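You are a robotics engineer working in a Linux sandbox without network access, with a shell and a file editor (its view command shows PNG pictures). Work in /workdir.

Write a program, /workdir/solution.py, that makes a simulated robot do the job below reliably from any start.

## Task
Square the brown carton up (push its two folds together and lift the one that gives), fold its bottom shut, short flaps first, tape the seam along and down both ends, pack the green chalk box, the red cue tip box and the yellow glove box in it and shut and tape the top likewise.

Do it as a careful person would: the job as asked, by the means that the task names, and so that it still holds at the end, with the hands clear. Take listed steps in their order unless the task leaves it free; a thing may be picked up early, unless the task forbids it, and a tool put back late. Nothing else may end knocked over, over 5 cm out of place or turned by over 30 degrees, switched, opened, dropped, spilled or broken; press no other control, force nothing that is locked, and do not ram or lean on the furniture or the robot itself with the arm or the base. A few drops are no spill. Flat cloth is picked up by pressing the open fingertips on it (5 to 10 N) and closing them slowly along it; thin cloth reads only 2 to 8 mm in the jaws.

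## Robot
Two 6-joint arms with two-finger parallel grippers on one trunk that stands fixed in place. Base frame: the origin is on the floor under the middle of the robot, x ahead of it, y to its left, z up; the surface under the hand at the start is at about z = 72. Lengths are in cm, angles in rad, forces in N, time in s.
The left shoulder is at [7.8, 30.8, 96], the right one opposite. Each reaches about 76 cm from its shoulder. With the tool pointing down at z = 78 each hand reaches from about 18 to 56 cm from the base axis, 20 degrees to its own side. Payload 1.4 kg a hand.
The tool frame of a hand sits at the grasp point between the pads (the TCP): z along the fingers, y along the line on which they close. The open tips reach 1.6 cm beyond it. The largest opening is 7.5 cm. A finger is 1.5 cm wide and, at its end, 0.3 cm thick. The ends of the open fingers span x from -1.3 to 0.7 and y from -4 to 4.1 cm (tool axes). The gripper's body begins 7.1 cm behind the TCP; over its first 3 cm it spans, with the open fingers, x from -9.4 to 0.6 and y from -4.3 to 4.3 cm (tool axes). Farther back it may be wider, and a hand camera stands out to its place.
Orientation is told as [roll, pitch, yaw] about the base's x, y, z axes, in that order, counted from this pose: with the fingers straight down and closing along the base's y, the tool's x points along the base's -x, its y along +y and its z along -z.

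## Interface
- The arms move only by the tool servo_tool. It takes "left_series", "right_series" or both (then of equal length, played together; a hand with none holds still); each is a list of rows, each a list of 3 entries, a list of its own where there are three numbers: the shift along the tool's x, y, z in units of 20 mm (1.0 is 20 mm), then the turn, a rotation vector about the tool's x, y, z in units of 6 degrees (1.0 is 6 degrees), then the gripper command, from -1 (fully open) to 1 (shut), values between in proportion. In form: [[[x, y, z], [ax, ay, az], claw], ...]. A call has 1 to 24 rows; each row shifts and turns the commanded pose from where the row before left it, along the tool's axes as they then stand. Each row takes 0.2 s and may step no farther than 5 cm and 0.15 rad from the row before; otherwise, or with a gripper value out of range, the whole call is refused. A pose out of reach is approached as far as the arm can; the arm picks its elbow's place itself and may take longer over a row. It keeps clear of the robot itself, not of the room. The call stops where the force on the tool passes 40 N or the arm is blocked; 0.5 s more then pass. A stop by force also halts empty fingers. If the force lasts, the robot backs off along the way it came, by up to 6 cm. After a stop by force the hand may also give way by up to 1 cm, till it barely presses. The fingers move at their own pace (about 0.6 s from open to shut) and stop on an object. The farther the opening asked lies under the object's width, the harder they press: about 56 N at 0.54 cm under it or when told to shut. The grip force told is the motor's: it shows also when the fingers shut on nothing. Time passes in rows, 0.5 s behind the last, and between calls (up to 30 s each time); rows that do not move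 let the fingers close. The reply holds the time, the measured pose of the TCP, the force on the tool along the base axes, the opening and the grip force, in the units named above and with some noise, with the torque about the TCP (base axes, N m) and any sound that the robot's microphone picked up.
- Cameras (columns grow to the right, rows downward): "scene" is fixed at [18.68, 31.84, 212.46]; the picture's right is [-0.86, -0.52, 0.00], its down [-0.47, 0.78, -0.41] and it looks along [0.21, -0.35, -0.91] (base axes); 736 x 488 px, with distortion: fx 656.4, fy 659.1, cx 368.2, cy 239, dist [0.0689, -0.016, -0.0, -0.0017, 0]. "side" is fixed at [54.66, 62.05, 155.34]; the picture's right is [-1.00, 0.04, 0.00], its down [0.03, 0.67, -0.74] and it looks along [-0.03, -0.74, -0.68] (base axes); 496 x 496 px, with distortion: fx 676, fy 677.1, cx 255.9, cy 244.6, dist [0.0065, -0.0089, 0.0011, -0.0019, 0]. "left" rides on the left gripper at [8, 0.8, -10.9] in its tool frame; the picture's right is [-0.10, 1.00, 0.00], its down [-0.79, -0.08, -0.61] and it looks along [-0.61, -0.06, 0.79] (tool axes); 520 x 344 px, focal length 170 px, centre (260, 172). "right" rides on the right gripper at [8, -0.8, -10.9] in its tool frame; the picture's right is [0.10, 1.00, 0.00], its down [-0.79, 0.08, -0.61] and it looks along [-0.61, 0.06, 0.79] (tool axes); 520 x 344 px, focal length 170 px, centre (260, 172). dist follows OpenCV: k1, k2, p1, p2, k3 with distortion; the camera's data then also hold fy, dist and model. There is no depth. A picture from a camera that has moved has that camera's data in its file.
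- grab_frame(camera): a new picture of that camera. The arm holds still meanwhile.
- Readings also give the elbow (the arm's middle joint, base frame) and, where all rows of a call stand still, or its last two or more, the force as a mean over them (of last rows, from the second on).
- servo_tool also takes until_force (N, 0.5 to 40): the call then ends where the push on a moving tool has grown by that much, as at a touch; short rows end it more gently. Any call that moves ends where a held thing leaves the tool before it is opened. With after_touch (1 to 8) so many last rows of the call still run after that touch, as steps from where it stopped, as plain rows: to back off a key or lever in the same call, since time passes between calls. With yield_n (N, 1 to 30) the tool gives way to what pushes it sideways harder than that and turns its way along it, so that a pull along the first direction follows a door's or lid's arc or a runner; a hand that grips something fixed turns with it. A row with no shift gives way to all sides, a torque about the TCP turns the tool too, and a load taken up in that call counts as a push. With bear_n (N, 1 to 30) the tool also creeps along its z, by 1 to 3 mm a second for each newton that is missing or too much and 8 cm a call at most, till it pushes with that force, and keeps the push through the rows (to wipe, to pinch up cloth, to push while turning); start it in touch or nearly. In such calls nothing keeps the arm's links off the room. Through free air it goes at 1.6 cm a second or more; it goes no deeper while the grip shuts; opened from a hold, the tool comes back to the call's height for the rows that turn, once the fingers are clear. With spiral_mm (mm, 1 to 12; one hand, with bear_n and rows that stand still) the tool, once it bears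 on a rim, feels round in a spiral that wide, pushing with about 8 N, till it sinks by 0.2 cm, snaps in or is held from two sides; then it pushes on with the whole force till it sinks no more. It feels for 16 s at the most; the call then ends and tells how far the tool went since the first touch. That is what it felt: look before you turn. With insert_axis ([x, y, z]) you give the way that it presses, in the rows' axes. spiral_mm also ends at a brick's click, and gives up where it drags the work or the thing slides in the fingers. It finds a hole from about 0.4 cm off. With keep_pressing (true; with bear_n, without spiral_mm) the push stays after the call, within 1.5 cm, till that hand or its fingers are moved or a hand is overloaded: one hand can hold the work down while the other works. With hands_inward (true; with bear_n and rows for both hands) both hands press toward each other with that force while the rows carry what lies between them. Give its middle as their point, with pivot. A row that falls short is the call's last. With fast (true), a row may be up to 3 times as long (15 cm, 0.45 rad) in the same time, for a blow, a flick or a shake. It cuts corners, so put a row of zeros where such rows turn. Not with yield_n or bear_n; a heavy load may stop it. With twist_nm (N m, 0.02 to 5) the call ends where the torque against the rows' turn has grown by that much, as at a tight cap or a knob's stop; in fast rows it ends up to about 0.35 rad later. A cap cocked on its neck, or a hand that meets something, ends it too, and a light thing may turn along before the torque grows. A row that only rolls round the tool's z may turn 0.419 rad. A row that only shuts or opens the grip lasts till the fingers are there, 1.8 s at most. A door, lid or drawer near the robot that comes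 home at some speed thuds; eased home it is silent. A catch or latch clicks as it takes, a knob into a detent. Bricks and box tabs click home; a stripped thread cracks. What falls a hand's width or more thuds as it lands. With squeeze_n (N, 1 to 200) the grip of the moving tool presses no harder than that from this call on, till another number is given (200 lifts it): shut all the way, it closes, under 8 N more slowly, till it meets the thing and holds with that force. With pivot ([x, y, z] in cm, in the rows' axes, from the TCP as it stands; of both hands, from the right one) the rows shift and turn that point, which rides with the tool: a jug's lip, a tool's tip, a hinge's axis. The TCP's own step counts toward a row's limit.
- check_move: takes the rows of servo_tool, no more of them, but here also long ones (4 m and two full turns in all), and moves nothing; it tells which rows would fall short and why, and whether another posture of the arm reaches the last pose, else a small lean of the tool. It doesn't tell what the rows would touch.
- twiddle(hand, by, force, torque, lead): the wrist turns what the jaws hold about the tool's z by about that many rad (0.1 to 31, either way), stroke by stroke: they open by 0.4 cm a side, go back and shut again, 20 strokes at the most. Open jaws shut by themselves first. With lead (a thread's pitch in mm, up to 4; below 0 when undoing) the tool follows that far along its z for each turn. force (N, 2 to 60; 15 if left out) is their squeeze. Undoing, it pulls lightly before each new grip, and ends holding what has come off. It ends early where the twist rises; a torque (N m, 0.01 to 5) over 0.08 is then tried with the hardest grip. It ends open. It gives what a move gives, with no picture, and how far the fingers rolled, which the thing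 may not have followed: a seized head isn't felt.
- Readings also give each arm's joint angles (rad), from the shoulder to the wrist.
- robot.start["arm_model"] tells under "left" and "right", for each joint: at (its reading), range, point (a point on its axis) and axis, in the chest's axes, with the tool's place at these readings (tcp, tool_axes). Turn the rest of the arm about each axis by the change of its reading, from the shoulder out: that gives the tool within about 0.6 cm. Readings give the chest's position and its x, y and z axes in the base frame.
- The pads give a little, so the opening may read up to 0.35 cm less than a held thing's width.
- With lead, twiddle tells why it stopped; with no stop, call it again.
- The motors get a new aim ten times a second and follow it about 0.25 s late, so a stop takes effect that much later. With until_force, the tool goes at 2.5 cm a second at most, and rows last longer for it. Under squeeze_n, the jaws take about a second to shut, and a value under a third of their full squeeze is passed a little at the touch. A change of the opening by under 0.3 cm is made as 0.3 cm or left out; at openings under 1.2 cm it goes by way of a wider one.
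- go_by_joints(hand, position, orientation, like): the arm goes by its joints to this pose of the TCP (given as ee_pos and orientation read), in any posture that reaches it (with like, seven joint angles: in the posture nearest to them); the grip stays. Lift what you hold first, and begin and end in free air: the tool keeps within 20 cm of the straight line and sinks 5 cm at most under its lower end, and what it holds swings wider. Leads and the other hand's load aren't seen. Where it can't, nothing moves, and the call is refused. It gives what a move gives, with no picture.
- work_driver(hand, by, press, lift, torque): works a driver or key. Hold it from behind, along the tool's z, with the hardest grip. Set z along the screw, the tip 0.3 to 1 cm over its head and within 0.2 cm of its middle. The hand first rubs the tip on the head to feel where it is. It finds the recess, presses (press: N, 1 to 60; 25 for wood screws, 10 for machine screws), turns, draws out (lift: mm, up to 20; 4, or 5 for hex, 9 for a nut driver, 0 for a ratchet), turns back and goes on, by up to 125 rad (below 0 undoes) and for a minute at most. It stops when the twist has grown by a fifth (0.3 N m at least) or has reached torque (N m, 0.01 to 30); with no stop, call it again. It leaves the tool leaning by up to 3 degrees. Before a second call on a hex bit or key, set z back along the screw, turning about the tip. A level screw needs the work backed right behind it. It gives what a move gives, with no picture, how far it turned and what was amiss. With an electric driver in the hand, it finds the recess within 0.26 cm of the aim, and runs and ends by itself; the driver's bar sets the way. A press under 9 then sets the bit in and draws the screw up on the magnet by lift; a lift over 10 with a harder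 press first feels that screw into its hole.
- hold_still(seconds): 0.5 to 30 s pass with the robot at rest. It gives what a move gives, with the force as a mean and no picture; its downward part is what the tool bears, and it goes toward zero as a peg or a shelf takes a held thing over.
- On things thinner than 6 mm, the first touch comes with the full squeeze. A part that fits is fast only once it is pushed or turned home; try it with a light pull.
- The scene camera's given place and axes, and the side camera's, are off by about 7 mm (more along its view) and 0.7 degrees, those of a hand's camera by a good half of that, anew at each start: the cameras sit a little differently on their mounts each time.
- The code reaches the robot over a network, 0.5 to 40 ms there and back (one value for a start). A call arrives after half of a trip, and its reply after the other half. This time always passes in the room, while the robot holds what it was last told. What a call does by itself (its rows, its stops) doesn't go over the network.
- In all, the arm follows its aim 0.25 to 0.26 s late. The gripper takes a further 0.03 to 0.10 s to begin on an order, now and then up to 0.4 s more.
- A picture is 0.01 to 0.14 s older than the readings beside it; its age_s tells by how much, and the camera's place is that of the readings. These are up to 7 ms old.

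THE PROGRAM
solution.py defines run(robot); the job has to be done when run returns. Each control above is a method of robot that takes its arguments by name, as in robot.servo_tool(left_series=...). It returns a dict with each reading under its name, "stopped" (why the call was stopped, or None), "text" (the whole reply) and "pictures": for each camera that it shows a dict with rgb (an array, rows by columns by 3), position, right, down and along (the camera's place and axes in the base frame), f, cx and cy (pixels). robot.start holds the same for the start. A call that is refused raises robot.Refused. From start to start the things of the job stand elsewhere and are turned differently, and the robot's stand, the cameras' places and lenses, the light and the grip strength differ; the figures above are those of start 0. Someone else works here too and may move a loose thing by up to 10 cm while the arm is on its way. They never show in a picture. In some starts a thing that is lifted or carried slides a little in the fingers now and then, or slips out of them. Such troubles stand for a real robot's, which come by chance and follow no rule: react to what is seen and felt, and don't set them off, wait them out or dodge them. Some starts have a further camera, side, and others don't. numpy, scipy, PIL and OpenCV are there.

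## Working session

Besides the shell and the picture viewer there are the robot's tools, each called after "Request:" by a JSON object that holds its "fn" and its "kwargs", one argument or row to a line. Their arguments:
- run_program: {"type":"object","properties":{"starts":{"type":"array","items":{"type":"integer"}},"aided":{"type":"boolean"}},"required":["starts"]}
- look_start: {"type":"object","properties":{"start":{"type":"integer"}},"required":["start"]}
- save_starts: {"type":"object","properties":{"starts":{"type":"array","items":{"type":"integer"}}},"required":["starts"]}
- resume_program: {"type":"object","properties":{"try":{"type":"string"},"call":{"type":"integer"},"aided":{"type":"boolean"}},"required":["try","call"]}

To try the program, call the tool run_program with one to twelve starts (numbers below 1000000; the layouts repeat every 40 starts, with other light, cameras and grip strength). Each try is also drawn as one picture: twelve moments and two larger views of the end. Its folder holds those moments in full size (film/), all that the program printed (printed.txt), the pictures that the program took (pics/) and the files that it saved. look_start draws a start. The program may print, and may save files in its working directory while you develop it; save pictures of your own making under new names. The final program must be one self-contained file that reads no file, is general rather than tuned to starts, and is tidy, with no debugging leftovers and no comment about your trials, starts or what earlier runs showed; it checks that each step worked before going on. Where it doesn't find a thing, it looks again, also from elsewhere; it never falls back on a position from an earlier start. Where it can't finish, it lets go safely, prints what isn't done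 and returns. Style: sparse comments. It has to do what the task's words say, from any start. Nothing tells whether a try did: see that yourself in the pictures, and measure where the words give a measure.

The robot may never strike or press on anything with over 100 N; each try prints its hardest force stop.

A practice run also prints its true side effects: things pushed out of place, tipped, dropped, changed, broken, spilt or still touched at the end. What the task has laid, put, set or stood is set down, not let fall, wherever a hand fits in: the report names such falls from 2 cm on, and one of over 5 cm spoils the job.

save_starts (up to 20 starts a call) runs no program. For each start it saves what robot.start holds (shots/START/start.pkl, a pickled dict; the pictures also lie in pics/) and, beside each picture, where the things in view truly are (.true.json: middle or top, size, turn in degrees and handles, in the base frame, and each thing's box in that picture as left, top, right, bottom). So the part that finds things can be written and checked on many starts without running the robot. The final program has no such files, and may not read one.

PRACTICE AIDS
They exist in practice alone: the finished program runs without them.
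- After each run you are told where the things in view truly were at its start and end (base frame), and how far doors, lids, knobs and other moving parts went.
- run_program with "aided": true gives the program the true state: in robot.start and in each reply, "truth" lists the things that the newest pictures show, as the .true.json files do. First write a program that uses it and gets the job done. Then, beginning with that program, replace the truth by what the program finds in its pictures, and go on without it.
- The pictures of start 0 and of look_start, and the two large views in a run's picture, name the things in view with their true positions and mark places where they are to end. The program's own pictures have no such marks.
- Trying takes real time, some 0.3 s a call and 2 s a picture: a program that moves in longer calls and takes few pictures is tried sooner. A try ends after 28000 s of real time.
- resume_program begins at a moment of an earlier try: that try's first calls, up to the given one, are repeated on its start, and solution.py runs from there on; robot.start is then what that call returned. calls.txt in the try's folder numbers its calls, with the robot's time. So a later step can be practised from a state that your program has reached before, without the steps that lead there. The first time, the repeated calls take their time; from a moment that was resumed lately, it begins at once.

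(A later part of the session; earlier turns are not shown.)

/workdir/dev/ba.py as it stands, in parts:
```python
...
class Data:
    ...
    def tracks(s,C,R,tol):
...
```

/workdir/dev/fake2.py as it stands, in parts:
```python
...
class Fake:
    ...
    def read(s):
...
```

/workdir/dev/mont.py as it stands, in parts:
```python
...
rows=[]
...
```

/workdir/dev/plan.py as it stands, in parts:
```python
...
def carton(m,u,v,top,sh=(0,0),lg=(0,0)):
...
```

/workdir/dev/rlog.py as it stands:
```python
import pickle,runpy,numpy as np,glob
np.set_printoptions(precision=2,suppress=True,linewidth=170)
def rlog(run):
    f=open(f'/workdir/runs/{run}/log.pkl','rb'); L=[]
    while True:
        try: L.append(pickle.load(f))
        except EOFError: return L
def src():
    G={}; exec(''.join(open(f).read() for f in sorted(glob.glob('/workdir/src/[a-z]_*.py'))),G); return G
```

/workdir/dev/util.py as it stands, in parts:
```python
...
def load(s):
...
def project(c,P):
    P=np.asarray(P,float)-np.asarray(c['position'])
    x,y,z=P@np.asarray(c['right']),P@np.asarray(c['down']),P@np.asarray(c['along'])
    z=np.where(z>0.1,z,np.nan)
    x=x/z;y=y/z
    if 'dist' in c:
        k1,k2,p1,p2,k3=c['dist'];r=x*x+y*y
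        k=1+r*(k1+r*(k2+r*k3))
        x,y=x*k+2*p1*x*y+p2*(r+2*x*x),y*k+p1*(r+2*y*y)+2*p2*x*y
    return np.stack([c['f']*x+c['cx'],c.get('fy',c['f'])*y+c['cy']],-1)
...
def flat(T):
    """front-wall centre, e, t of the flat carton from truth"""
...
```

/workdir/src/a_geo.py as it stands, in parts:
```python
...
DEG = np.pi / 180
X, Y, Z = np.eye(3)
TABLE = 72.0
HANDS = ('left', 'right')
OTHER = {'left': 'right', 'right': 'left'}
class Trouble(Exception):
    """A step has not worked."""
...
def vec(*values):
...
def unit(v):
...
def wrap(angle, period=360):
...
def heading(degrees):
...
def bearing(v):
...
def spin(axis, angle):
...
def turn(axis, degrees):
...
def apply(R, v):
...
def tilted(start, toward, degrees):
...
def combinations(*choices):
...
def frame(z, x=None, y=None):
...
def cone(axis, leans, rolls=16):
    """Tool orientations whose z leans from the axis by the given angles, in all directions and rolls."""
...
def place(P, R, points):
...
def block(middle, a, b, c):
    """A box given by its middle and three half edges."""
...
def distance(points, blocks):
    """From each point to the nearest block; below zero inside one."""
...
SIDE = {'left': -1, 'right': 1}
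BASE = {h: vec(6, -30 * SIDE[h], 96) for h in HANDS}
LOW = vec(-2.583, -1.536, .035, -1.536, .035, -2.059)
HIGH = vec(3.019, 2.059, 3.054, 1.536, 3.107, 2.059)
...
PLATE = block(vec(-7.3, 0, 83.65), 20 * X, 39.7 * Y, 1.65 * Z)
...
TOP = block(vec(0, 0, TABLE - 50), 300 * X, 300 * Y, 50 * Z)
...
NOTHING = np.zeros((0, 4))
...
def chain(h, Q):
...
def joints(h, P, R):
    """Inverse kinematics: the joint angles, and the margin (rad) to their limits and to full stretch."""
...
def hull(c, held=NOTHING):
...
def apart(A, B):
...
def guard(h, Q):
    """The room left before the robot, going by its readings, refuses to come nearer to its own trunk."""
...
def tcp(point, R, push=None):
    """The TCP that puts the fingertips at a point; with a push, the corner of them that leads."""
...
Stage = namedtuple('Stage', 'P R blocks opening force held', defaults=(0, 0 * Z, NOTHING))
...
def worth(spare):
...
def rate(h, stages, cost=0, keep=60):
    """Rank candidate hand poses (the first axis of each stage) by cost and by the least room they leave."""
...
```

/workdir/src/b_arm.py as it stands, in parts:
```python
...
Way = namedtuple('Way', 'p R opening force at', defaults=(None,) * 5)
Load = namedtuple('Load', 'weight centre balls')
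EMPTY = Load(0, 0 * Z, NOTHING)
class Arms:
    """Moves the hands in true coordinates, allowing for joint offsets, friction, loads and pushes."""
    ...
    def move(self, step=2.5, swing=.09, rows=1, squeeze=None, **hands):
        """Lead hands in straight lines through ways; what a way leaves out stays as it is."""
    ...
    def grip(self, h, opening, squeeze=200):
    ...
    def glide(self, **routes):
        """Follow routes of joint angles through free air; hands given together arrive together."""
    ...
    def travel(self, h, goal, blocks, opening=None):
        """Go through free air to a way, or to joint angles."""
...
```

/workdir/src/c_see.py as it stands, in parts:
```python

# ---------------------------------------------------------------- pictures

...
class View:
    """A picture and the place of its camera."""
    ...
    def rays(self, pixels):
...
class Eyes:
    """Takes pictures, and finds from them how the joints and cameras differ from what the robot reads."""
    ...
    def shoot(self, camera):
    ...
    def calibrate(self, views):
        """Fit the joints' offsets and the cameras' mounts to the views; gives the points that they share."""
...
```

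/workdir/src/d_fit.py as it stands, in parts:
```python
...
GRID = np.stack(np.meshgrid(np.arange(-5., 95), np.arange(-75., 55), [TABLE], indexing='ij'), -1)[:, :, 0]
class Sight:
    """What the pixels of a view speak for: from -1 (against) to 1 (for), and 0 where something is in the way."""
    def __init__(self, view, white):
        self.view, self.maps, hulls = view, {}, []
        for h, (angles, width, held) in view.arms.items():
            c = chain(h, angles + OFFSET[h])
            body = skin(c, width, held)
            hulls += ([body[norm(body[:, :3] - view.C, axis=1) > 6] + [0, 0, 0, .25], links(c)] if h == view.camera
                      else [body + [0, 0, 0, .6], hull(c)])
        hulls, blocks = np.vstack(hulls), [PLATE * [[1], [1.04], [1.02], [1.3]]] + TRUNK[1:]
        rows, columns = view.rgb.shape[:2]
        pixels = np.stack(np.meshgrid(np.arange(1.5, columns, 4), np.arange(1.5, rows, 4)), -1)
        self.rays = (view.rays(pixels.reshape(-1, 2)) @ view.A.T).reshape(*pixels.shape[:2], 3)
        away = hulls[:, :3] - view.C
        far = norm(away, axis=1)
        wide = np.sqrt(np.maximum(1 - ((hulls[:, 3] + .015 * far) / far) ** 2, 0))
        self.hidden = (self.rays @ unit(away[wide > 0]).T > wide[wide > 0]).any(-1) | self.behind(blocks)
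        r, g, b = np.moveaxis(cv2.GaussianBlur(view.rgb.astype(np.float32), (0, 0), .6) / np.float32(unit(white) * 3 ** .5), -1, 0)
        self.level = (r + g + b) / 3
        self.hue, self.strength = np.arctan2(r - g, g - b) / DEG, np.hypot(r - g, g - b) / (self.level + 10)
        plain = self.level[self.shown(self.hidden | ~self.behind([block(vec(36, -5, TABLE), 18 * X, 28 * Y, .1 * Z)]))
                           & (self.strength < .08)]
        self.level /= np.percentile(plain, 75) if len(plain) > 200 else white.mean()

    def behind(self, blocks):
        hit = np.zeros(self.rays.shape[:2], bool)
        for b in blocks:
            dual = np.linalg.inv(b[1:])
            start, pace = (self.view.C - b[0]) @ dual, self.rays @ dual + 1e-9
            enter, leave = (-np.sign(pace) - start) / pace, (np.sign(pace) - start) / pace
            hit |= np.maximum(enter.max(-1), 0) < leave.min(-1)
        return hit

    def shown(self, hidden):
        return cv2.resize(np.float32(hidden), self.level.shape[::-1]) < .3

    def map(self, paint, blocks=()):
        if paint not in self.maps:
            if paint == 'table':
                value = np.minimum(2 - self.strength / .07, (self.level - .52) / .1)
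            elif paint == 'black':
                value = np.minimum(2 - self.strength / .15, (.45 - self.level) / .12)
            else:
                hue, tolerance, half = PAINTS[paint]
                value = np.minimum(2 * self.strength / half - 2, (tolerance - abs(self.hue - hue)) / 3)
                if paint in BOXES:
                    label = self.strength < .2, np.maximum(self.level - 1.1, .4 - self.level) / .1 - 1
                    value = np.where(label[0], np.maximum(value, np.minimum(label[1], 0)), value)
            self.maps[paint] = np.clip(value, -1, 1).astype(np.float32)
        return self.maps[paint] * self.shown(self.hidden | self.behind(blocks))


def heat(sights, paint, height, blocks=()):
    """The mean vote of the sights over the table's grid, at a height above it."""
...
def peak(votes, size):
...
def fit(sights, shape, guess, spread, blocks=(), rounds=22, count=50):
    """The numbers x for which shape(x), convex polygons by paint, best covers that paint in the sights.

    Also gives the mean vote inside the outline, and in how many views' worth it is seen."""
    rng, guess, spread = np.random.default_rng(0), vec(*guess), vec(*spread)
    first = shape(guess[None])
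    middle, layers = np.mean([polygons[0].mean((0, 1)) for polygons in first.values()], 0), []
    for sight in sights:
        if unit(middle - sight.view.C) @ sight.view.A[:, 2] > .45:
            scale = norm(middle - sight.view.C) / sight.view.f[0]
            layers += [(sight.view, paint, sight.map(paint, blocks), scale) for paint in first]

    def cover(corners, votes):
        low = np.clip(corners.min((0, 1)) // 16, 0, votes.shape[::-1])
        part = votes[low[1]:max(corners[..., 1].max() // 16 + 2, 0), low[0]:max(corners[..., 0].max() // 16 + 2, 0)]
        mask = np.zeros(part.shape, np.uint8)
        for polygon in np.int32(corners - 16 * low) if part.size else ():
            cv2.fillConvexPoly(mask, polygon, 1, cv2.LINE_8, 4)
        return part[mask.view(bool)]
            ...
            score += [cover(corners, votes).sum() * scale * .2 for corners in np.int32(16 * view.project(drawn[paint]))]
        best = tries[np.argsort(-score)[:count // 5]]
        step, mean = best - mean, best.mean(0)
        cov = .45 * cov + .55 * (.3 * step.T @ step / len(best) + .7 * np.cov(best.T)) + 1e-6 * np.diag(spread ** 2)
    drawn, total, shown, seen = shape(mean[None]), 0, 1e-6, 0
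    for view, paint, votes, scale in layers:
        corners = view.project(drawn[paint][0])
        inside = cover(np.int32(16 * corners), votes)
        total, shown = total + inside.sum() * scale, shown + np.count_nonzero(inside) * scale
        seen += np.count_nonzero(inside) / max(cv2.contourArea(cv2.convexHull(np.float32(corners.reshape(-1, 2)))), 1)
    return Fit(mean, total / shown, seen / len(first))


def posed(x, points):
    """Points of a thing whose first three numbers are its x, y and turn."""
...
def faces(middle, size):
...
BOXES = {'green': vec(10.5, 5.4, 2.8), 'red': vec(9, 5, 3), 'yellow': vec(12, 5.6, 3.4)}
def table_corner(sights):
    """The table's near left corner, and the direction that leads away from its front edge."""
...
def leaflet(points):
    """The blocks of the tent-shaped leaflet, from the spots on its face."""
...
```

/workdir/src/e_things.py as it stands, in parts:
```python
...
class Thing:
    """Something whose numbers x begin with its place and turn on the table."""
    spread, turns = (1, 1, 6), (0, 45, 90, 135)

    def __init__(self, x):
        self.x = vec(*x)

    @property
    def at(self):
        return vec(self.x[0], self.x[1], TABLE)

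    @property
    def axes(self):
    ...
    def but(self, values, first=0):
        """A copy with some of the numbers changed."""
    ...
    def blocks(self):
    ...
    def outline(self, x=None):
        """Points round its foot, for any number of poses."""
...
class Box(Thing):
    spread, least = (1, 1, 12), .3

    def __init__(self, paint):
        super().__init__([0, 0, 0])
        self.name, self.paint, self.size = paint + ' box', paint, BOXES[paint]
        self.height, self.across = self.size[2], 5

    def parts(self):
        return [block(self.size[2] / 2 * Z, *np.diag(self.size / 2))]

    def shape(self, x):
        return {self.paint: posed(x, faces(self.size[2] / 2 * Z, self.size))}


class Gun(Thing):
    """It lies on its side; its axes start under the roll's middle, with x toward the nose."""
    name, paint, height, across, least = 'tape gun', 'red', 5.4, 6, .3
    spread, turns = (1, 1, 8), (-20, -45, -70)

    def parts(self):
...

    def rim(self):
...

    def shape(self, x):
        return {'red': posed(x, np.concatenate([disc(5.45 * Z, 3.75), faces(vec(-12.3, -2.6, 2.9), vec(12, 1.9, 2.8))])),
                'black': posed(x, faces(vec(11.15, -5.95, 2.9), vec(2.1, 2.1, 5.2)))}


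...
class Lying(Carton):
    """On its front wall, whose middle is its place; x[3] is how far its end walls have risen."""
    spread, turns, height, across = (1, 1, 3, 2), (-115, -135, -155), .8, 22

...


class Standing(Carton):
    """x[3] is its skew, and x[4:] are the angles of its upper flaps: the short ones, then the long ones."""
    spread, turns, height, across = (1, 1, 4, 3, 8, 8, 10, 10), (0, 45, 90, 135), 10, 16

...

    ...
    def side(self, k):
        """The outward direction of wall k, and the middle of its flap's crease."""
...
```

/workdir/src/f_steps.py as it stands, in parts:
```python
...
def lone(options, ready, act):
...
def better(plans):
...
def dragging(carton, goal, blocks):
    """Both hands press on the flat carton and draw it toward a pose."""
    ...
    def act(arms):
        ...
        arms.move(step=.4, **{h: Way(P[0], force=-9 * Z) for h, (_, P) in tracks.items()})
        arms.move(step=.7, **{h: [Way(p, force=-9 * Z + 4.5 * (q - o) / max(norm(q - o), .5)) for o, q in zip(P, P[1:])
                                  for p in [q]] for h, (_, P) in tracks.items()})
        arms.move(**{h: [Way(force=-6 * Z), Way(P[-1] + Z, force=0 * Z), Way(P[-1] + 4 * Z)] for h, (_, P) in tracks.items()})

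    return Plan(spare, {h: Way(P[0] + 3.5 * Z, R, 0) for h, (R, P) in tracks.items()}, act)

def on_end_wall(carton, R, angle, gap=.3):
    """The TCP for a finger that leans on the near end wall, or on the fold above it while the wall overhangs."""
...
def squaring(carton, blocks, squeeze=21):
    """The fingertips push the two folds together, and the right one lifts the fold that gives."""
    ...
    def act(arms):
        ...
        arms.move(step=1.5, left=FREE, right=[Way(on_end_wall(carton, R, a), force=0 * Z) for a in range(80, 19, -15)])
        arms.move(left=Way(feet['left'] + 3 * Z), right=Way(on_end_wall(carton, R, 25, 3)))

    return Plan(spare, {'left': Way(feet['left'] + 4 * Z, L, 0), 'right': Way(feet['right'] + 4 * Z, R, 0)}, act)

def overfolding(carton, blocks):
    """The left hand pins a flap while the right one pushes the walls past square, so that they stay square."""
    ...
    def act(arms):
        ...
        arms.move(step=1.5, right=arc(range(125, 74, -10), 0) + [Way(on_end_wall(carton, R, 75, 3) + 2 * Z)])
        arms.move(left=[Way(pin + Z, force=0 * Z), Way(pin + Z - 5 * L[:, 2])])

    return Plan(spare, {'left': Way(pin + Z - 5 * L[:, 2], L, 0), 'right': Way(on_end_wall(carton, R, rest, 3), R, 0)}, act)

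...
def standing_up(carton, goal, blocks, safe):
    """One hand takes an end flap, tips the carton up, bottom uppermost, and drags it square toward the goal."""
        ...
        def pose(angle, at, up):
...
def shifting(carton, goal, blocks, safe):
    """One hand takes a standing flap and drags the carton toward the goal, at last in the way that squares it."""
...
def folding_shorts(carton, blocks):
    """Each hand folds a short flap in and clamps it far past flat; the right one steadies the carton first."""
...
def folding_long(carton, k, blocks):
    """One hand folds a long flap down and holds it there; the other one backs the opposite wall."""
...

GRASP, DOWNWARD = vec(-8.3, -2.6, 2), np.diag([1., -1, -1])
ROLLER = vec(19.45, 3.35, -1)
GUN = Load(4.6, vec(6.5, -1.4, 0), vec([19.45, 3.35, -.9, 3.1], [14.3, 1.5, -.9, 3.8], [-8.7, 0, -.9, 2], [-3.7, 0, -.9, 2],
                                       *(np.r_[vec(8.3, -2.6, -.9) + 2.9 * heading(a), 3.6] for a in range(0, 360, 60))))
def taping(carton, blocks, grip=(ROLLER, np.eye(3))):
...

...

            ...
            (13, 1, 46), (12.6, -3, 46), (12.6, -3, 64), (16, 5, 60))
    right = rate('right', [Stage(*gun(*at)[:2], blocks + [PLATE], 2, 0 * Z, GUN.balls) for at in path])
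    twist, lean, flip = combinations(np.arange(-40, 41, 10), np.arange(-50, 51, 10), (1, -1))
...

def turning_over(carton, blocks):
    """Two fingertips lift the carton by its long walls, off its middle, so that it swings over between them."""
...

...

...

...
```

```bash
cd /workdir; cat > /tmp/t.py <<'E'
import sys; sys.path.insert(0,'/workdir/dev')
from wmap import *
path = ((-15, 1, 84), (-14.5, -3.3, 84), (-12.5, 1.6, 84), (-5, 1.6, 78), (0, 1.6, 68), (4, 1.6, 60), (9, 1.6, 50),(13, 1, 46), (12.6, -3, 46), (12.6, -3, 64), (16, 5, 60))
for T,E,phi in ((24,17,150),(29,17,150),(29,23,150),(34,17,150),(39,17,150),(39,11,135),(34,17,135),(29,23,135),(44,11,135),(34,23,120)):
    c=Standing([(T+E)/2**.5,(E-T)/2**.5,phi,0,0,0,0,0],True); u,v,top=c.side(0)[0],c.side(2)[0],c.at+c.top*Z
    P=[];R=[]
    for a,z,p in path: R.append(frame(v,x=tilted(-u,-Z,p))); P.append(top+a*u+z*Z-R[-1]@ROLLER)
    Q,m=joints('right',np.array(P),np.array(R)); lim=np.minimum(Q-LOW,HIGH-Q).argmin(1)
    print(T,E,phi,'m',(m*10).round(1),lim,'g',guard('right',Q).round(1).clip(None,9))
E
python3 /tmp/t.py; python3 - <<E
import sys; sys.path.insert(0,'/workdir/dev')
from util import *
for s in range(40):
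    st,T=load(s); c,e,t=flat(T); TE=lambda p:'%2.0f,%2.0f'%((p[0]-p[1])/2**.5,(p[0]+p[1])/2**.5)
    print(s,TE(c),*[n[0]+TE(o['centre']) for n,o in sorted(T.items()) if n.endswith('box')],end=' | ' if s%3<2 else '\n')
E
```

```text
24 17 150 m [5.9 4.5 5.4 3.3 2.3 2.2 3.  4.  1.8 2.2 5. ] [2 3 2 2 2 2 2 2 3 2 2] g [ 9.   9.   9.   9.   8.8  6.   4.6  3.6 -0.4  0.7  8.6]
29 17 150 m [4.9 4.8 5.3 3.8 2.3 1.7 1.7 2.4 1.4 0.9 3.8] [4 3 4 2 2 2 2 2 3 2 2] g [ 9.   9.   9.   9.   9.   7.8  4.7  3.6 -0.4  0.8  8.6]
29 23 150 m [6.1 5.3 6.5 5.6 3.9 3.2 3.2 3.8 1.8 2.6 5. ] [4 3 4 2 2 2 2 2 3 2 2] g [9.  9.  9.  9.  9.  9.  6.3 3.9 0.2 2.8 8.7]
34 17 150 m [3.9 4.  4.2 4.7 2.6 1.5 0.9 1.1 0.2 0.1 3. ] [4 4 4 2 2 2 2 2 2 2 2] g [ 9.   9.   9.   9.   9.   6.9  6.   3.7 -0.1  2.3  7.4]
39 17 150 m [ 3.1  3.2  3.4  4.6  3.2  1.7  0.5  0.2 -1.  -0.2  2.5] [4 4 4 4 2 2 2 2 2 2 2] g [9.  9.  9.  9.  9.  7.8 4.5 4.9 2.  3.  5.9]
39 11 135 m [ 3.6  3.7  4.   3.4  1.7  1.   0.7  1.2  0.3 -0.2  3. ] [4 4 4 2 2 2 2 2 2 2 2] g [ 9.   9.   9.   9.   8.   4.9  4.   3.7 -0.2  1.7  5.5]
34 17 135 m [6.1 4.6 5.9 3.6 2.5 2.3 2.9 3.9 1.8 2.2 5. ] [4 3 2 2 2 2 2 2 3 2 2] g [ 9.   9.   9.   9.   9.   9.   5.7  3.8 -0.   2.1  8.6]
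29 23 135 m [6.7 4.7 6.3 4.7 4.3 4.6 5.3 4.9 3.1 4.1 7.7] [2 3 2 2 2 2 3 3 3 3 2] g [9.  9.  9.  9.  9.  9.  6.1 3.9 0.3 2.5 8.7]
44 11 135 m [ 3.1  3.1  3.3  4.7  2.3  1.2  0.3  0.3 -0.9 -0.5  2.5] [4 4 4 2 2 2 2 2 2 2 2] g [9.  9.  9.  9.  9.  6.2 3.9 4.1 1.6 1.9 4.2]
34 23 120 m [5.8 4.5 5.5 4.7 4.9 5.8 5.6 5.6 4.  4.6 7.1] [2 3 2 2 2 2 3 3 3 3 4] g [9.  9.  9.  9.  9.  9.  8.7 6.4 4.  6.  9. ]
0 51,20 g29,31 r38,41 y51,46 | 1 45,19 g35,45 r48,42 y65,42 | 2 35,34 g17,53 r35,59 y46,54
3 41,20 g18,31 r35,37 y52,40 | 4 45,23 g31,42 r25,30 y53,44 | 5 36,18 g18,28 r20,44 y39,43
6 40,15 g24,44 r35,45 y47,38 | 7 38,18 g28,41 r43,39 y57,42 | 8 37,19 g22,32 r33,43 y48,43
9 31,17 g23,35 r25,46 y43,42 | 10 45,26 g38,48 r28,50 y50,46 | 11 41,19 g23,44 r33,46 y51,44
12 53,19 g28,36 r42,37 y57,39 | 13 27,25 g19,44 r42,51 y36,43 | 14 36,17 g21,39 r52,32 y33,43
15 37, 9 g26,36 r49,45 y41,33 | 16 47,15 g38,47 r41,37 y31,31 | 17 35,18 g21,43 r42,48 y42,37
18 36,26 g28,50 r40,45 y59,43 | 19 36,22 g20,38 r33,45 y44,43 | 20 40,26 g18,42 r30,50 y44,45
21 43,28 g28,52 r39,48 y52,51 | 22 41,26 g24,37 r33,44 y54,45 | 23 33,26 g24,51 r36,48 y49,53
24 38,33 g20,55 r32,54 y51,50 | 25 30,28 g18,53 r28,47 y42,51 | 26 29,23 g20,48 r28,44 y37,46
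27 41,19 g22,28 r23,41 y41,44 | 28 27,17 g20,42 r36,35 y42,48 | 29 32,27 g24,45 r32,55 y48,53
30 36,21 g21,42 r35,43 y46,41 | 31 32,16 g22,39 r36,39 y48,39 | 32 35,24 g25,48 r39,50 y54,44
33 37,18 g25,41 r37,38 y62,40 | 34 47, 9 g34,33 r49,32 y61,35 | 35 35,19 g20,46 r48,45 y35,40
36 42,14 g33,36 r50,34 y62,38 | 37 34,30 g19,53 r30,55 y47,51 | 38 25,22 g23,44 r36,50 y44,33
39 33,35 g20,57 r33,61 y50,53 | 
```

```bash
cd /workdir; python3 - <<'E'
s=open('src/f_steps.py').read()
i=s.index("GRASP, DOWNWARD"); j=s.index("    path = ((-15")
s=s[:i]+'''# In the gun's axes: its roller, its weight's centre, balls round it, and the pose of the hand that holds it.
ROLLER, BALANCE = vec(11.15, -5.95, 3), vec(-1.8, -1.2, 2)
GUN_BALLS = vec([11.15, -5.95, 2.9, 3.1], [6, -4.1, 2.9, 3.8], [-17, -2.6, 2.9, 2], [-12, -2.6, 2.9, 2],
                *(np.r_[2.9 * Z + 2.9 * heading(a), 3.6] for a in range(0, 360, 60)))
HOLD = vec(-8.3, -2.6, 2), frame(tilted(-Z, X, BETA), x=X)


def gun_load(hold):
    p, R = hold
    return Load(4.6, (BALANCE - p) @ R, np.c_[(GUN_BALLS[:, :3] - p) @ R, GUN_BALLS[:, 3]])


def taping(carton, blocks, hold=HOLD):
    """The left hand holds the flaps down while the gun goes up the far end, along the seam and down the near end."""
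    u, v, top = carton.side(0)[0], carton.side(2)[0], carton.at + carton.top * Z
    roller, shut = (ROLLER - hold[0]) @ hold[1], blocks + carton.but([90] * 4, 4).blocks()

    def gun(along, up, pitch, forward=0, down=0):
        point, R = top + along * u + up * Z, frame(-v, x=tilted(-u, -Z, pitch)) @ hold[1]
        return Way(point - R @ roller, R, None, forward * u - down * Z, point)

'''+s[j:]
s=s.replace("0 * Z, GUN.balls)","0 * Z, gun_load(hold).balls)").replace("BETA","20")
open('src/f_steps.py','w').write(s)
E
export OMP_NUM_THREADS=1 OPENBLAS_NUM_THREADS=1; python3 dev/wmap.py 120 135 >/tmp/a & python3 dev/wmap.py 150 165 >/tmp/b; wait; cat /tmp/a /tmp/b; python3 dev/mont.py 3 520 runs/069_start2/pics/{615_side,616_scene,617_left,620_left,631_right,628_right}.png
```

```text
[1.84 2.89 2.6  2.96 3.   2.18 2.6  2.6  2.92] 1.875244140625
phi 120.0
T 24 -10.0T  -5.4o  -4.2o  -4.8t  -5.6t 
T 29  -6.4o  -2.2m  -1.2t  -3.9T  -5.3t 
T 34  -3.6l   0.3m  -1.5t  -3.3t  -4.9t 
T 39  -1.8m   1.3t  -1.1T  -2.7T  -4.2T 
T 44   0.9T   0.9t   0.4t  -2.5T  -5.0o 
phi 135.0
T 24 -13.2T  -6.5T  -0.6T  -0.7T  -2.7T 
T 29  -8.7T  -2.8T   1.6S   1.5t  -1.7t 
T 34  -3.0T   1.7S   2.6m   2.4t  -0.9t 
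T 39  -2.1T   2.3s   2.0s   2.1t   0.3T 
T 44  -3.0T   2.2s   2.1s   1.2s  -2.2s 
[1.84 2.89 2.6  2.96 3.   2.18 2.6  2.6  2.92] 1.9509057998657227
phi 150.0
T 24 -14.1T -13.2T  -2.3T   1.1T   1.2T 
T 29 -13.2T  -3.1T   0.8T   1.6S   1.2s 
T 34  -5.2T  -0.2T   1.6S   1.2s  -0.2s 
T 39  -6.1T  -1.6T   1.2s   0.8s  -2.9s 
T 44  -6.6T  -2.6T   0.8s  -0.7s  -1.7s 
phi 165.0
T 24 -14.1T -13.2T  -5.5T   0.8S  -0.2s 
T 29 -13.2T  -7.6T   0.2S   1.2s  -4.0s 
T 34  -9.7T  -4.6S  -0.0T  -0.2s  -4.0S 
T 39 -11.4t  -4.4T  -0.4T  -4.3s  -4.1t 
T 44 -13.5t  -3.8T  -4.3s  -4.8t  -8.3t 
```

View /workdir/v/a.jpg

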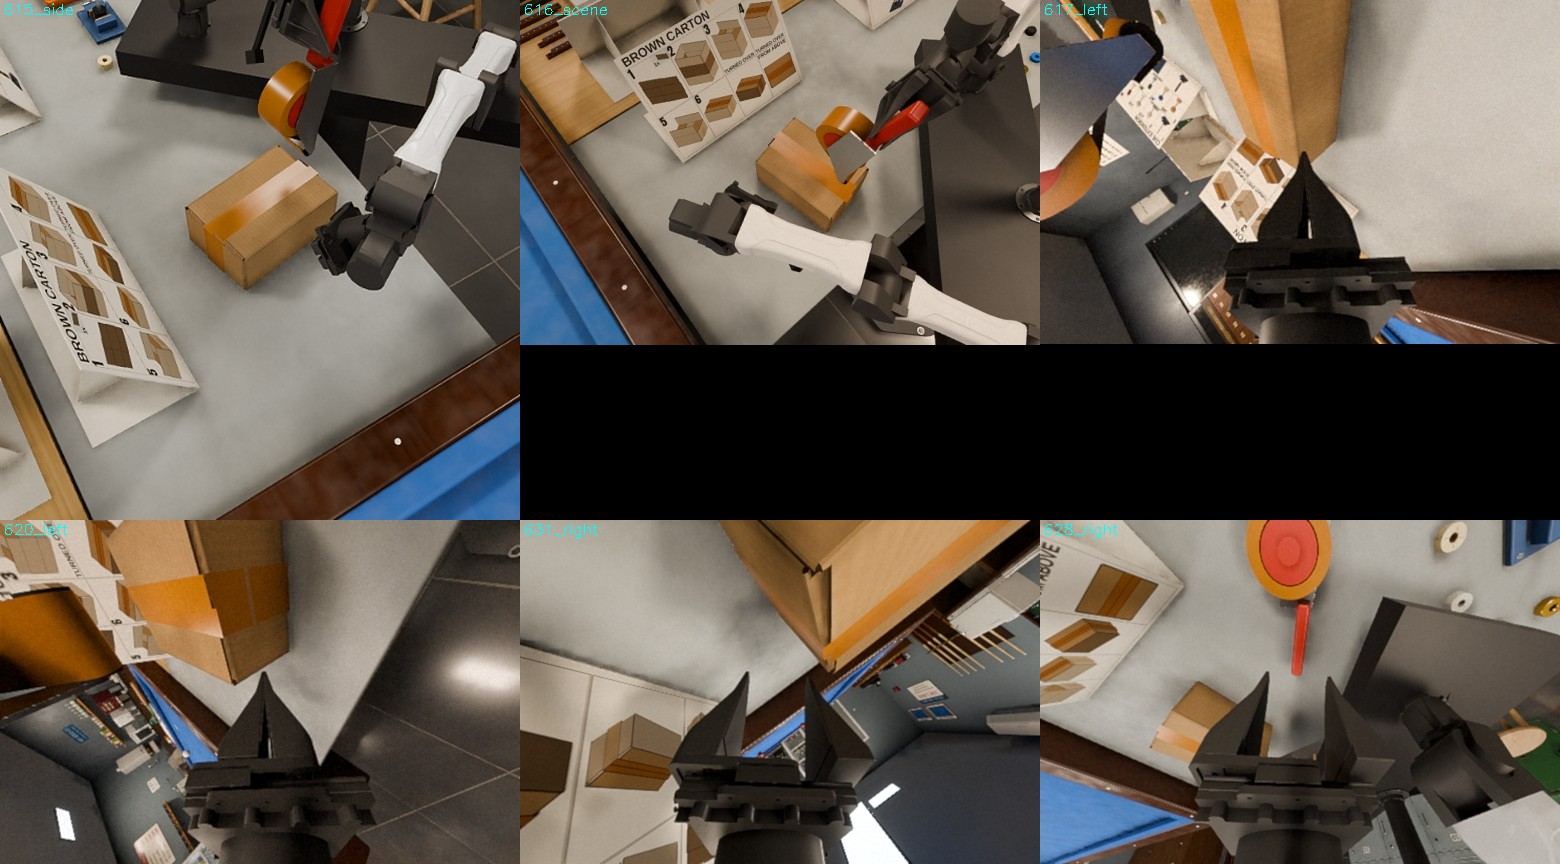

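```bash
cd /workdir; python3 - <<'E'
s=open('src/d_fit.py').read()
s=s.replace(".any(-1) | self.behind(blocks)\n",".any(-1) | (self.depth(blocks) < np.inf)\n")
s=s.replace('''        plain = self.level[self.shown(self.hidden | ~self.behind([block(vec(36, -5, TABLE), 18 * X, 28 * Y, .1 * Z)]))
                           & (self.strength < .08)]
''','''        middle = self.depth([block(vec(36, -5, TABLE), 18 * X, 28 * Y, .1 * Z)]) < np.inf
        plain = self.level[self.shown(self.hidden | ~middle) & (self.strength < .08)]
''')
i=s.index("    def behind("); j=s.index("    def shown(")
s=s[:i]+'''    def depth(self, blocks):
        found = np.full(self.rays.shape[:2], np.inf)
        for b in blocks:
            dual = np.linalg.inv(b[1:])
            start, pace = (self.view.C - b[0]) @ dual, self.rays @ dual + 1e-9
            enter, leave = ((-np.sign(pace) - start) / pace).max(-1), ((np.sign(pace) - start) / pace).min(-1)
            found = np.where(np.maximum(enter, 0) < leave, np.minimum(found, enter), found)
        return found

'''+s[j:]
s=s.replace("    def map(self, paint, blocks=()):\n",'''    def map(self, paint, blocks=(), far=1e3):
        """Blocks nearer than `far` hide what is sought; those behind it may look like it, and so count less."""
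''')
s=s.replace("        return self.maps[paint] * self.shown(self.hidden | self.behind(blocks))",'''        depth = self.depth(blocks)
        votes = self.maps[paint] * self.shown(self.hidden | (depth < far))
        return np.where(self.shown(depth < np.inf), votes, np.minimum(votes, .3 * votes))''')
s=s.replace('''        if unit(middle - sight.view.C) @ sight.view.A[:, 2] > .45:
            scale = norm(middle - sight.view.C) / sight.view.f[0]
            layers += [(sight.view, paint, sight.map(paint, blocks), scale) for paint in first]''','''        far = norm(middle - sight.view.C)
        if (middle - sight.view.C) @ sight.view.A[:, 2] > .4 * far:
            layers += [(sight.view, paint, sight.map(paint, blocks, far), far / sight.view.f[0]) for paint in first]''')
s=s.replace("total + inside.sum() * scale","total + np.sign(inside).sum() * scale")
s=s.replace("Also gives the mean vote inside","Also gives the balance of the votes inside")
open('src/d_fit.py','w').write(s)

s=open('src/e_things.py').read()
s=s.replace('''    spread, turns = (1, 1, 6), (0, 45, 90, 135)

''','''    turns, ahead = (0, -22, 22), 0

''',1)
s=s.replace("    spread, least = (1, 1, 12), .3\n","    spread, turns, across, least, floor = (1, 1, 12), (0, 45, 90, 135), 5, .25, 0\n")
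s=s.replace("self.height, self.across = self.size[2], 5","self.height = self.size[2]")
s=s.replace("block(self.size[2] / 2 * Z,","block((self.floor + self.height / 2) * Z,").replace("faces(self.size[2] / 2 * Z,","faces((self.floor + self.height / 2) * Z,")
s=s.replace('''    name, paint, height, across, least = 'tape gun', 'red', 5.4, 6, .3
    spread, turns = (1, 1, 8), (-20, -45, -70)
''','''    name, paint, spread, height, across, least = 'tape gun', 'tape', (1, 1, 8), 4, 10, .25
''')
s=s.replace("""                'black': posed""","""                'tape': posed(x, TAPE_ROLL),
                'black': posed""")
s=s.replace('''class Gun(Thing):''','''def ring(*circles):
    """The four-cornered pieces of a surface through circles (radius, height) round the z axis."""
    rims = [radius * heading(np.arange(0, 361, 24)) + height * Z for radius, height in circles]
    return np.concatenate([np.stack([a[:-1], a[1:], b[1:], b[:-1]], 1) for a, b in zip(rims, rims[1:])])


TAPE_ROLL = ring((3.8, 5.4), (5.4, 5.4))


class Gun(Thing):''')
s=s.replace("spread, turns, height, across = (1, 1, 3, 2), (-115, -135, -155), .8, 22","spread, height, across, ahead = (1, 1, 3, 2), .8, 22, 7.5")
s=s.replace("spread, turns, height, across = (1, 1, 4, 3, 8, 8, 10, 10), (0, 45, 90, 135), 10, 16","spread, height, across = (1, 1, 4, 3, 8, 8, 10, 10), 8, 16")
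open('src/e_things.py','w').write(s)

s=open('src/f_steps.py').read()
s=s.replace("HOLD = vec(-8.3, -2.6, 2), ","HOLD = vec(-8.3, -2.6, 2.3), ")
s=s.replace('''        arms.move(step=.7, **{h: [Way(p, force=-9 * Z + 4.5 * (q - o) / max(norm(q - o), .5)) for o, q in zip(P, P[1:])
                                  for p in [q]] for h, (_, P) in tracks.items()})''','''        arms.move(step=.7, **{h: [Way(q, force=-9 * Z + 4.5 * (q - p) / max(norm(q - p), .5)) for p, q in zip(P, P[1:])]
                              for h, (_, P) in tracks.items()})''')
s=s.replace("def turning_over(",'''def taking(gun, blocks):
    R, P = gun.axes @ HOLD[1], gun.at + gun.axes @ HOLD[0]
    options = rate('right', [Stage(P + 7 * Z, R, blocks, 4.5), Stage(P + .6 * Z, R, blocks, 4.5), Stage(P, R, blocks[1:], 4.5),
                             Stage(P + 9 * Z, R, blocks + [PLATE], 2, 0 * Z, gun_load(HOLD).balls)])

    def act(arms):
        arms.move(step=1.5, right=Way(P + 1.5 * Z))
        arms.move(step=.5, right=Way(P))
        arms.grip('right', 0)
        if not 1.2 < arms.width('right') < 2.6:
            raise Trouble('the fingers have not closed on the handle')
        arms.load['right'] = gun_load(HOLD)
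        arms.move(step=1, right=Way(P + 9 * Z))

    return lone(options, {'right': Way(P + 7 * Z, R, 4.5)}, act)


def set_down(arms, h, way, opening):
    """Lower what a hand holds from just above its place, let it go and rise."""
    arms.move(step=1.5, **{h: Way(way.p + 1.5 * Z, way.R)})
    arms.move(step=.4, **{h: Way(way.p - .3 * Z)})
    arms.load[h] = EMPTY
    arms.move(rows=2, **{h: Way()})
    arms.grip(h, opening)
    arms.move(**{h: Way(way.p + 8 * Z)})


def nudging(gun, goal, blocks):
    """Two fingertips press on the roll and drag the gun toward a pose."""
    way, out, lean, share = combinations(np.arange(0, 360, 22.5), (0, 3.3, -3.3), (-40, -20, 0, 20, 40), (1, .8, .6, .3))
    R = frame(tilted(-Z, heading(way), lean), x=heading(way))
    press = tcp(out[:, None] * heading(way) + 5.4 * Z, R, -Z)
    poses = [gun.x + u * share[:, None] * (goal - gun.x) for u in np.linspace(0, 1, 5)]
    Q = [turn(Z, x[:, 2] - gun.x[2]) for x in poses]
    P, R = [x * [1, 1, 0] + TABLE * Z + apply(q, press) for x, q in zip(poses, Q)], [q @ R for q in Q]
    options = rate('right', [Stage(P[0] + 3 * Z, R[0], blocks + gun.blocks(), 6)]
                   + [Stage(P[k], R[k], blocks, 6, -8 * Z) for k in (0, 2, 4)],
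                   gun.gap(goal) * (1 - share) / 2 + abs(out) / 3 + abs(lean) / 40, 1)
    ways = [Way(p[options.index[0]], r[options.index[0]]) for p, r in zip(P, R)]

    def act(arms):
        arms.move(step=1, right=Way(ways[0].p + Z))
        arms.move(step=.4, right=ways[0]._replace(force=-8 * Z))
        arms.move(step=.8, swing=.06, right=[b._replace(force=-8 * Z + 3 * (b.p - a.p) / max(norm(b.p - a.p), 1))
                                             for a, b in zip(ways, ways[1:])])
        arms.move(right=[Way(force=-5 * Z), Way(ways[-1].p + Z, force=0 * Z), Way(ways[-1].p + 3 * Z)])
        return gun.but(poses[-1][options.index[0]])

    return lone(options, {'right': Way(ways[0].p + 3 * Z, ways[0].R, 6)}, act)


def turning_over(''')
s+='''

# ---------------------------------------------------------------- the boxes

def sliding(box, goal, blocks):
    """A fingertip presses on a box and drags it; it presses behind the middle lest the box tip over."""
    shift, plans = vec(*goal[:2], TABLE) - box.at, []
    pull, R = unit(shift), cone(-Z, (0, 20, 35, 50, 60, 70), 12)
    P = tcp(box.at + box.height * Z - 1.3 * box.axes[:, 1] * np.clip(2 * pull @ box.axes[:, 1], -1, 1), R, -Z)
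    for h in HANDS:
        options = rate(h, [Stage(P + 2.5 * Z, R, blocks), Stage(P + Z, R, blocks + box.blocks(), 0, -9 * Z)]
                       + [Stage(P + u * shift, R, blocks, 0, -9 * Z + 5 * pull) for u in (.5, 1)], 2 * R[:, 2, 2] + 2, 1)
        i = options.index[0]

        def act(arms, h=h, p=P[i]):
            arms.move(step=1, **{h: Way(p + .8 * Z)})
            arms.move(step=.4, **{h: Way(p, force=-9 * Z)})
            arms.move(step=.9, **{h: [Way(force=-9 * Z + 5 * pull), Way(p + shift)]})
            arms.move(**{h: [Way(force=-6 * Z), Way(p + shift + .7 * Z, force=0 * Z), Way(p + shift + 3 * Z)]})
            return box.but(goal[:2])

        plans.append(lone(options, {h: Way(P[i] + 2.5 * Z, R[i], 0)}, act))
    return better(plans)


# How far from the middle line and how high each box is to lie: two side by side, and the third across them.
SLOTS = {'green': (3.1, .8), 'red': (-3.1, .8), 'yellow': (0, 3.8)}


def packing(carton, box, blocks, hands=HANDS):
    """Gives the plan for picking a box up; its action gives the ways into the carton."""
    u, v, (aside, floor), plans = carton.side(0)[0], carton.side(2)[0], SLOTS[box.paint], []
    choices = (((-40, -30, -20, -10, 0, 10), (-2.5, 0, 2.5), (-2.4, -1.2, 0, 1.2, 2.4), (0, .5, 1)) if aside
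               else ((-5, 0, 10), (2.9, 3.5), (0,), (0, 1)))
    flip, way, lean, offset, along, slant = combinations((1, -1), (1, -1), *choices)
    a, b = flip[:, None] * box.axes[:, 0], way[:, None] * (u if aside else v)
    down = tilted(-Z, np.sign(aside) * v, 10 if aside else 0)
    G, R = frame(tilted(-Z, a, lean), x=a), frame(tilted(down, b, lean), x=b)
    grasp = box.at + (box.height - .2) * Z + offset[:, None] * a
    centre = apply(np.swapaxes(G, 1, 2), box.at + box.height / 2 * Z - grasp)
    slot = carton.at + aside * v + along[:, None] * u + (floor + box.height / 2 + (.9 if aside else .5)) * Z + .3 * b * (not aside)
    rise = down / down[2] - (slant * np.tan(lean * DEG))[:, None] * b
    heights = np.linspace(0, 19 - floor, 6)
    P = [slot + k * rise - apply(R, centre) for k in heights]
    corners = np.stack([slot + k * rise + end * box.size[0] / 2 * b for k in heights[:-1] for end in (1, -1)], 1)
    cost = (abs(lean) / 30 + abs(offset) / 8 + abs(along) / 5
            + 30 * np.maximum((1 if aside else .4) - distance(corners, carton.blocks()[:8]).min(1), 0))
    walls = blocks + carton.blocks()[:8]
    for h in hands:
        options = rate(h, [Stage(grasp + up * Z, G, walls, 7.5) for up in (5, 0)]
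                       + [Stage(p, R, walls, box.size[1]) for p in P], cost, 1)
        i = options.index[0]
        length = np.linspace(-1, 1, 3)[:, None] * (box.size[0] / 2 - 2) * (a[i] @ G[i])
        load = Load(1.5, centre[i], np.c_[centre[i] + length, [3.1] * 3])

        def act(arms, h=h, i=i, load=load):
            arms.move(step=1.2, **{h: Way(grasp[i])})
            arms.grip(h, 0, 15)
            if not 2.3 < arms.width(h) < 6.3:
                raise Trouble(f'the fingers have not closed on the {box.name}')
            arms.load[h] = load
            arms.move(step=1.5, **{h: Way(grasp[i] + 6 * Z)})
            return h, Way(grasp[i], G[i]), [Way(p[i], R[i]) for p in P[::-1]], slot[i], bearing(b[i])

        plans.append(lone(options, {h: Way(grasp[i] + 5 * Z, G[i], 7.5)}, act))
    return better(plans)
'''
open('src/f_steps.py','w').write(s)
E
cat > src/g_bench.py <<'E'


# ---------------------------------------------------------------- keeping track of the table

# Joint angles from which the hand cameras see the table from many sides; the last ones are the arms' rest.
TOUR = {'left': vec([.21, -.35, 2.18, .69, .85, -1.83], [.31, .71, .62, 1.42, .96, -1.59], [.74, -.03, 1.65, 1.06, 1.61, -1.8],
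                    [1.1, -.55, 2.46, .4, 2.14, -1.68], [.4, -.05, 1.74, .76, 1.26, .23], [.51, .72, .58, 1.35, 1.24, -.08],
                    [.12, .48, 1.13, 1.41, .8, 1.74], [.33, -.47, 2.37, .36, 1.07, 1.66], [1.04, -.6, 2.5, .19, 1.72, 1.39],
                    [.15, .28, 1.3, 1.18, 1.33, -.3], [.05, 0, 1.65, 1.15, 1, -.2]),
        'right': vec([.19, -.09, 1.63, 1.09, 1.33, -.15], [1.05, -.56, 2.17, .99, 2.1, -.2], [.95, -.4, 1.98, 1.4, 2.12, 1.71],
                     [.1, .23, 1.27, 1.41, 1.56, 1.88], [-.56, -.05, 1.85, 1.32, .7, 1.82], [-.6, -.2, 1.7, 1.5, 1.6, 1.5],
                     [-.5, .05, 1.45, 1.5, 1.6, -1.5], [.13, .43, 1.09, 1.36, 1.5, -1.88], [.71, -.46, 2.12, .91, 1.95, -1.86],
                     [-.57, -.5, 2.1, 1.19, .88, -1.77], [-.35, -.1, 1.72, 1.35, .95, -.7])}
UNSEEN = block(vec(70, 0, 85), 55 * X, 150 * Y, 13 * Z)
EYE, GAZE = vec(8, 0, -10.9), unit(vec(-.22, 0, 1))


class Bench:
    """What lies where."""

    def __init__(self, arms):
        self.arms, self.eyes, self.white = arms, Eyes(arms), {}
        self.carton, self.gun, self.boxes = Lying([0, 0, -135, 2]), Gun([0, 0, -45]), [Box(paint) for paint in BOXES]
        self.fixed, self.loose = [TOP, UNSEEN], []
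        self.scene = vec(*arms.robot.start['pictures']['scene']['position'])

    def blocks(self, *without):
        return self.fixed + [b for thing in self.loose if thing not in without for b in thing.blocks()]

    def inside(self, points):
        """How far points lie from the table's front edge and from its left one."""
        return (points - self.corner) @ self.inward.T

    def safe(self, points):
        return self.inside(points).min((-1, -2)) + 2

    def tour(self):
        arms, views = self.arms, []
        for h in HANDS:
            p = arms.goal(h)[0]
            arms.move(**{h: Way(vec(*p[:2], max(p[2], 103.5)) + 3 * unit((BASE[h] - p) * [1, 1, 0]))})
        for h in HANDS:
            arms.travel(h, TOUR[h][-1], [UNSEEN])
        for h in HANDS:
            for angles in TOUR[h]:
                arms.travel(h, angles, [UNSEEN])
                views.append(self.eyes.shoot(h))
        return views + [self.eyes.shoot('scene')]

    def survey(self):
        views = self.tour()
        points = self.eyes.calibrate(views)
        for camera in (*HANDS, 'scene'):
            plain = np.vstack([cv2.remap(view.rgb, np.float32(view.project(GRID[25:55, 50:90])), None, 1).reshape(-1, 3)
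                               for view in views if view.camera == camera]).astype(float)
            self.white[camera] = np.median(plain[(plain.min(1) > 70) & (plain.max(1) < 1.3 * plain.min(1))], 0)
        sights = [Sight(view, self.white[view.camera]) for view in views]
        self.corner, away = table_corner(sights)
        self.furnish(away, leaflet(points))
        back, along = np.moveaxis(self.inside(GRID), -1, 0)
        table = (back > 0) & (back < 42) & (along > 0)
        for thing, where in ((self.carton, table & (along < 60)), (self.gun, table & (along > 45) & (GRID[..., 1] < -20)),
                             *((box, table & (along < 35)) for box in self.boxes)):
            self.find(thing, sights, where)
            self.loose.append(thing)
        self.fence()

    def furnish(self, away, tent):
        """Beyond the table's left edge there is a rail, and at its back the leaflet."""
        along = np.cross(away, Z)
        self.inward = np.array([away, along])
        self.fixed = [TOP, block(self.corner + 30 * away - 30.5 * along, 90 * away, 30 * along, 9 * Z)] + (
            tent or [block(self.corner + 50 * away + 40 * along, 12 * away, 30 * along, 27 * Z)])

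    def fence(self):
        """What lies beyond the gun is not part of the job."""
        away, along = self.inward
        self.fixed.append(block(self.corner + 40 * away + (self.inside(self.gun.at)[1] + 42) * along, 40 * away, 30 * along, 7 * Z))

    def search(self, thing, sights, where):
        blocks = self.blocks(thing)[1:]
        at = peak(np.where(where, heat(sights, thing.paint, thing.height, blocks), np.float32(-1)), thing.across)
        sights = sorted(sights, key=lambda sight: -sight.shows(at + thing.height * Z, thing.across / 2))[:6]
        tries = [fit(sights, thing.shape, [*(at - thing.ahead * heading(yaw))[:2], yaw, *thing.x[3:]],
                     2.5 * vec(*thing.spread), blocks, 10) for yaw in thing.x[2] + vec(*thing.turns)]
        return fit(sights, thing.shape, max(tries, key=lambda found: found.fill).x, thing.spread, blocks)

    def find(self, thing, sights, where):
        found = self.search(thing, sights, where)
        thing.x = found.x
        if found.fill < thing.least:
            self.look(thing)

    def glance(self, thing, doubt=1):
        """Find a thing anew from where the hands are; gives how far off it was, or None if it is not seen well."""
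        sights = [Sight(self.eyes.shoot(camera), self.white[camera]) for camera in (*HANDS, 'scene')]
        found = fit(sights, thing.shape, thing.x, doubt * vec(*thing.spread), self.blocks(thing)[1:])
        if found.fill < thing.least + .15 or thing.gap(found.x) > 3:
            other = self.search(thing, sights, norm(GRID - thing.at - thing.ahead * thing.axes[:, 0], axis=-1) < 16)
            found = other if other.fill > found.fill + .03 else found
        if found.fill < thing.least or found.seen < .5:
            return None
        off, thing.x = thing.gap(found.x), found.x
        return off

    def watch(self, h, thing, avoid=NOTHING, variant=0):
        """Take a hand to where its camera sees a thing and the scene camera still does."""
        arms, point = self.arms, thing.at + thing.height * Z + thing.ahead * thing.axes[:, 0]
        R = cone(-Z, (0, 15, 30, 45, 60), 8)
        i, far = combinations(range(len(R)), vec(20, 27) + thing.across)
        R, gaze = R[i], R[i] @ GAZE
        P = point - far[:, None] * gaze - R @ EYE
        wanted = unit(heading(SIDE[h] * (70 + 40 * variant)) - 1.3 * Z)
        cost = 3 * (1 - gaze @ wanted) + .2 * norm(joints(h, P, R)[0] - arms.aim[h], axis=1)
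        load = arms.load[h]
        options = rate(h, [Stage(P, R, self.blocks() + [PLATE], 7.5, 0 * Z, load.balls)], cost, 200)
        hulls, line = options.hulls[0], unit(self.scene - point)
        aside = (norm(np.cross(hulls[..., :3] - point, line), axis=-1) - hulls[..., 3]).min(1)
        spare = np.minimum(options.room, apart(hulls, np.vstack([arms.hull(OTHER[h]), avoid])) - 2)
        best = (worth(spare) - options.cost + .15 * np.minimum(aside, thing.across)).argmax()
        i = options.index[best]
        goal = Way(P[i], R[i], None if load.weight else 7.5) if spare[best] > 0 else TOUR[h][-1]
        arms.travel(h, goal, self.blocks())

    def look(self, thing, doubt=1.5):
        """Look at a thing with all cameras, and again from elsewhere if it is not seen well."""
        for variant in (0, -1, 1):
            for h in HANDS:
                self.watch(h, thing, variant=variant)
            if self.glance(thing, doubt) is not None:
                return
        raise Trouble(f'the {thing.name} is not to be seen')
E
python3 - <<'E'
s=open('/workdir/src/d_fit.py').read()
s=s.replace("    def map(self, paint",'''    def shows(self, point, radius):
        """How well the surroundings of a point are seen."""
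        spots = np.int32(self.view.project(point + radius * heading(np.arange(0, 360, 30))) // 4)
        within = ((spots >= 0) & (spots < self.hidden.shape[::-1])).all(1)
        free = ~self.hidden[spots[within, 1], spots[within, 0]]
        return free.sum() * self.view.f[0] / (norm(point - self.view.C) + 20) * (self.view.A[:, 2] @ (point - self.view.C) > 0)

    def map(self, paint''')
open('/workdir/src/d_fit.py','w').write(s)
E
cat > src/h_job.py <<'E'


# ---------------------------------------------------------------- the job

def cheapest(poses, cost, check, tries=25, enough=.9):
    """The cheapest pose for which check gives room enough; each that fails makes those like it dearer."""
    scaled, dear, best = poses * np.resize([1, 1, .2], poses.shape[1]), cost.copy(), (-np.inf, None)
    for _ in range(tries):
        i = dear.argmin()
        if dear[i] > 1e5:
            break
        spare = check(poses[i])
        best = max(best, (5 * min(spare, enough) - cost[i] / 10, poses[i]), key=lambda entry: entry[0])
        if spare >= enough:
            break
        dear += min(2 + 3 * (enough - spare), 10) * np.exp(-((scaled - scaled[i]) ** 2).sum(1) / 18)
        dear[i] = np.inf
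    if best[1] is None:
        raise Trouble('there is no room on the table')
    return best[1]


def least(plans, enough=0):
    """The least room in a row of plans; those after one that has too little are not made."""
    spare = 3
    for plan in plans:
        spare = min(spare, plan().room)
        if spare < enough:
            break
    return spare


def unless(allowed):
    return np.where(allowed, 0, 1e6)


class Job:
    def __init__(self, robot):
        self.arms = Arms(robot)
        self.bench = Bench(self.arms)
        self.work = self.home = None

    # ------------------------------------------------------------ doing a step

    def get_ready(self, plan, thing):
        arms, bench, hands = self.arms, self.bench, list(plan.ready)
        hulls = {h: hull(chain(h, joints(h, way.p, way.R)[0]), arms.load[h].balls) for h, way in plan.ready.items()}
        hands.sort(key=lambda h: -apart(hulls[h], arms.hull(OTHER[h])))
        first, sweep = hands[0], np.vstack([plan.sweep, hulls[hands[0]]])
        if apart(sweep, arms.hull(OTHER[first])) < 3:
            bench.watch(OTHER[first], thing, sweep)
        for h in hands:
            arms.travel(h, plan.ready[h], bench.blocks())

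    def perform(self, thing, planner):
        """Plan a step, go to its start, make sure that the thing still lies there, and act."""
        off = np.inf
        for _ in range(4):
            plan = planner()
            if plan.room < -1.2:
                raise Trouble('the arms have no room for it')
            self.get_ready(plan, thing)
            if off > 2:
                off = self.bench.glance(thing)
                if off is None:
                    before = thing.but([])
                    self.bench.look(thing)
                    off = max(before.gap(thing.x), 1)
                if off > .6:
                    continue
            return plan.act(self.arms)
        raise Trouble(f'the {thing.name} does not stay in place')

    def step(self, thing, planner, doubt=1.5):
        """Do a step on a thing and look at what has come of it."""
        expected = self.perform(thing, planner)
        if expected is not None:
            thing.x = expected.x
        self.bench.look(thing, doubt)

    def let_go(self):
        """Ease off, open hands that carry nothing, and draw back."""
        arms = self.arms
        for h in HANDS:
            p, R = arms.pose(h)
            opening = None if arms.load[h].weight else min(arms.width(h) + 3, 7.5)
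            for way in (Way(p, R, force=0 * Z), Way(opening=opening), Way(p - 3 * R[:, 2] + 3 * Z)):
                try:
                    arms.move(rows=3, step=1.2, **{h: way})
                except Trouble:
                    continue

    def until(self, done, act, thing, tries=3):
        """Act till it is done; after trouble, let go and look again."""
        why = 'it does not get there'
        for _ in range(tries):
            if done():
                return
            try:
                act()
            except Trouble as trouble:
                why = str(trouble)
                print('Trouble:', why)
                self.let_go()
                self.bench.look(thing(), 3)
        if not done():
            raise Trouble(why)

    def carton_until(self, done, planner, tries=3, doubt=1.5):
        bench = self.bench
        self.until(lambda: done(bench.carton), lambda: self.step(
            bench.carton, lambda: planner(bench.carton, bench.blocks(bench.carton)), doubt), lambda: bench.carton, tries)

    def replace_carton(self, carton):
        self.bench.loose[self.bench.loose.index(self.bench.carton)] = self.bench.carton = carton

    # ------------------------------------------------------------ choosing places

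    def grid(self, back, along, turns):
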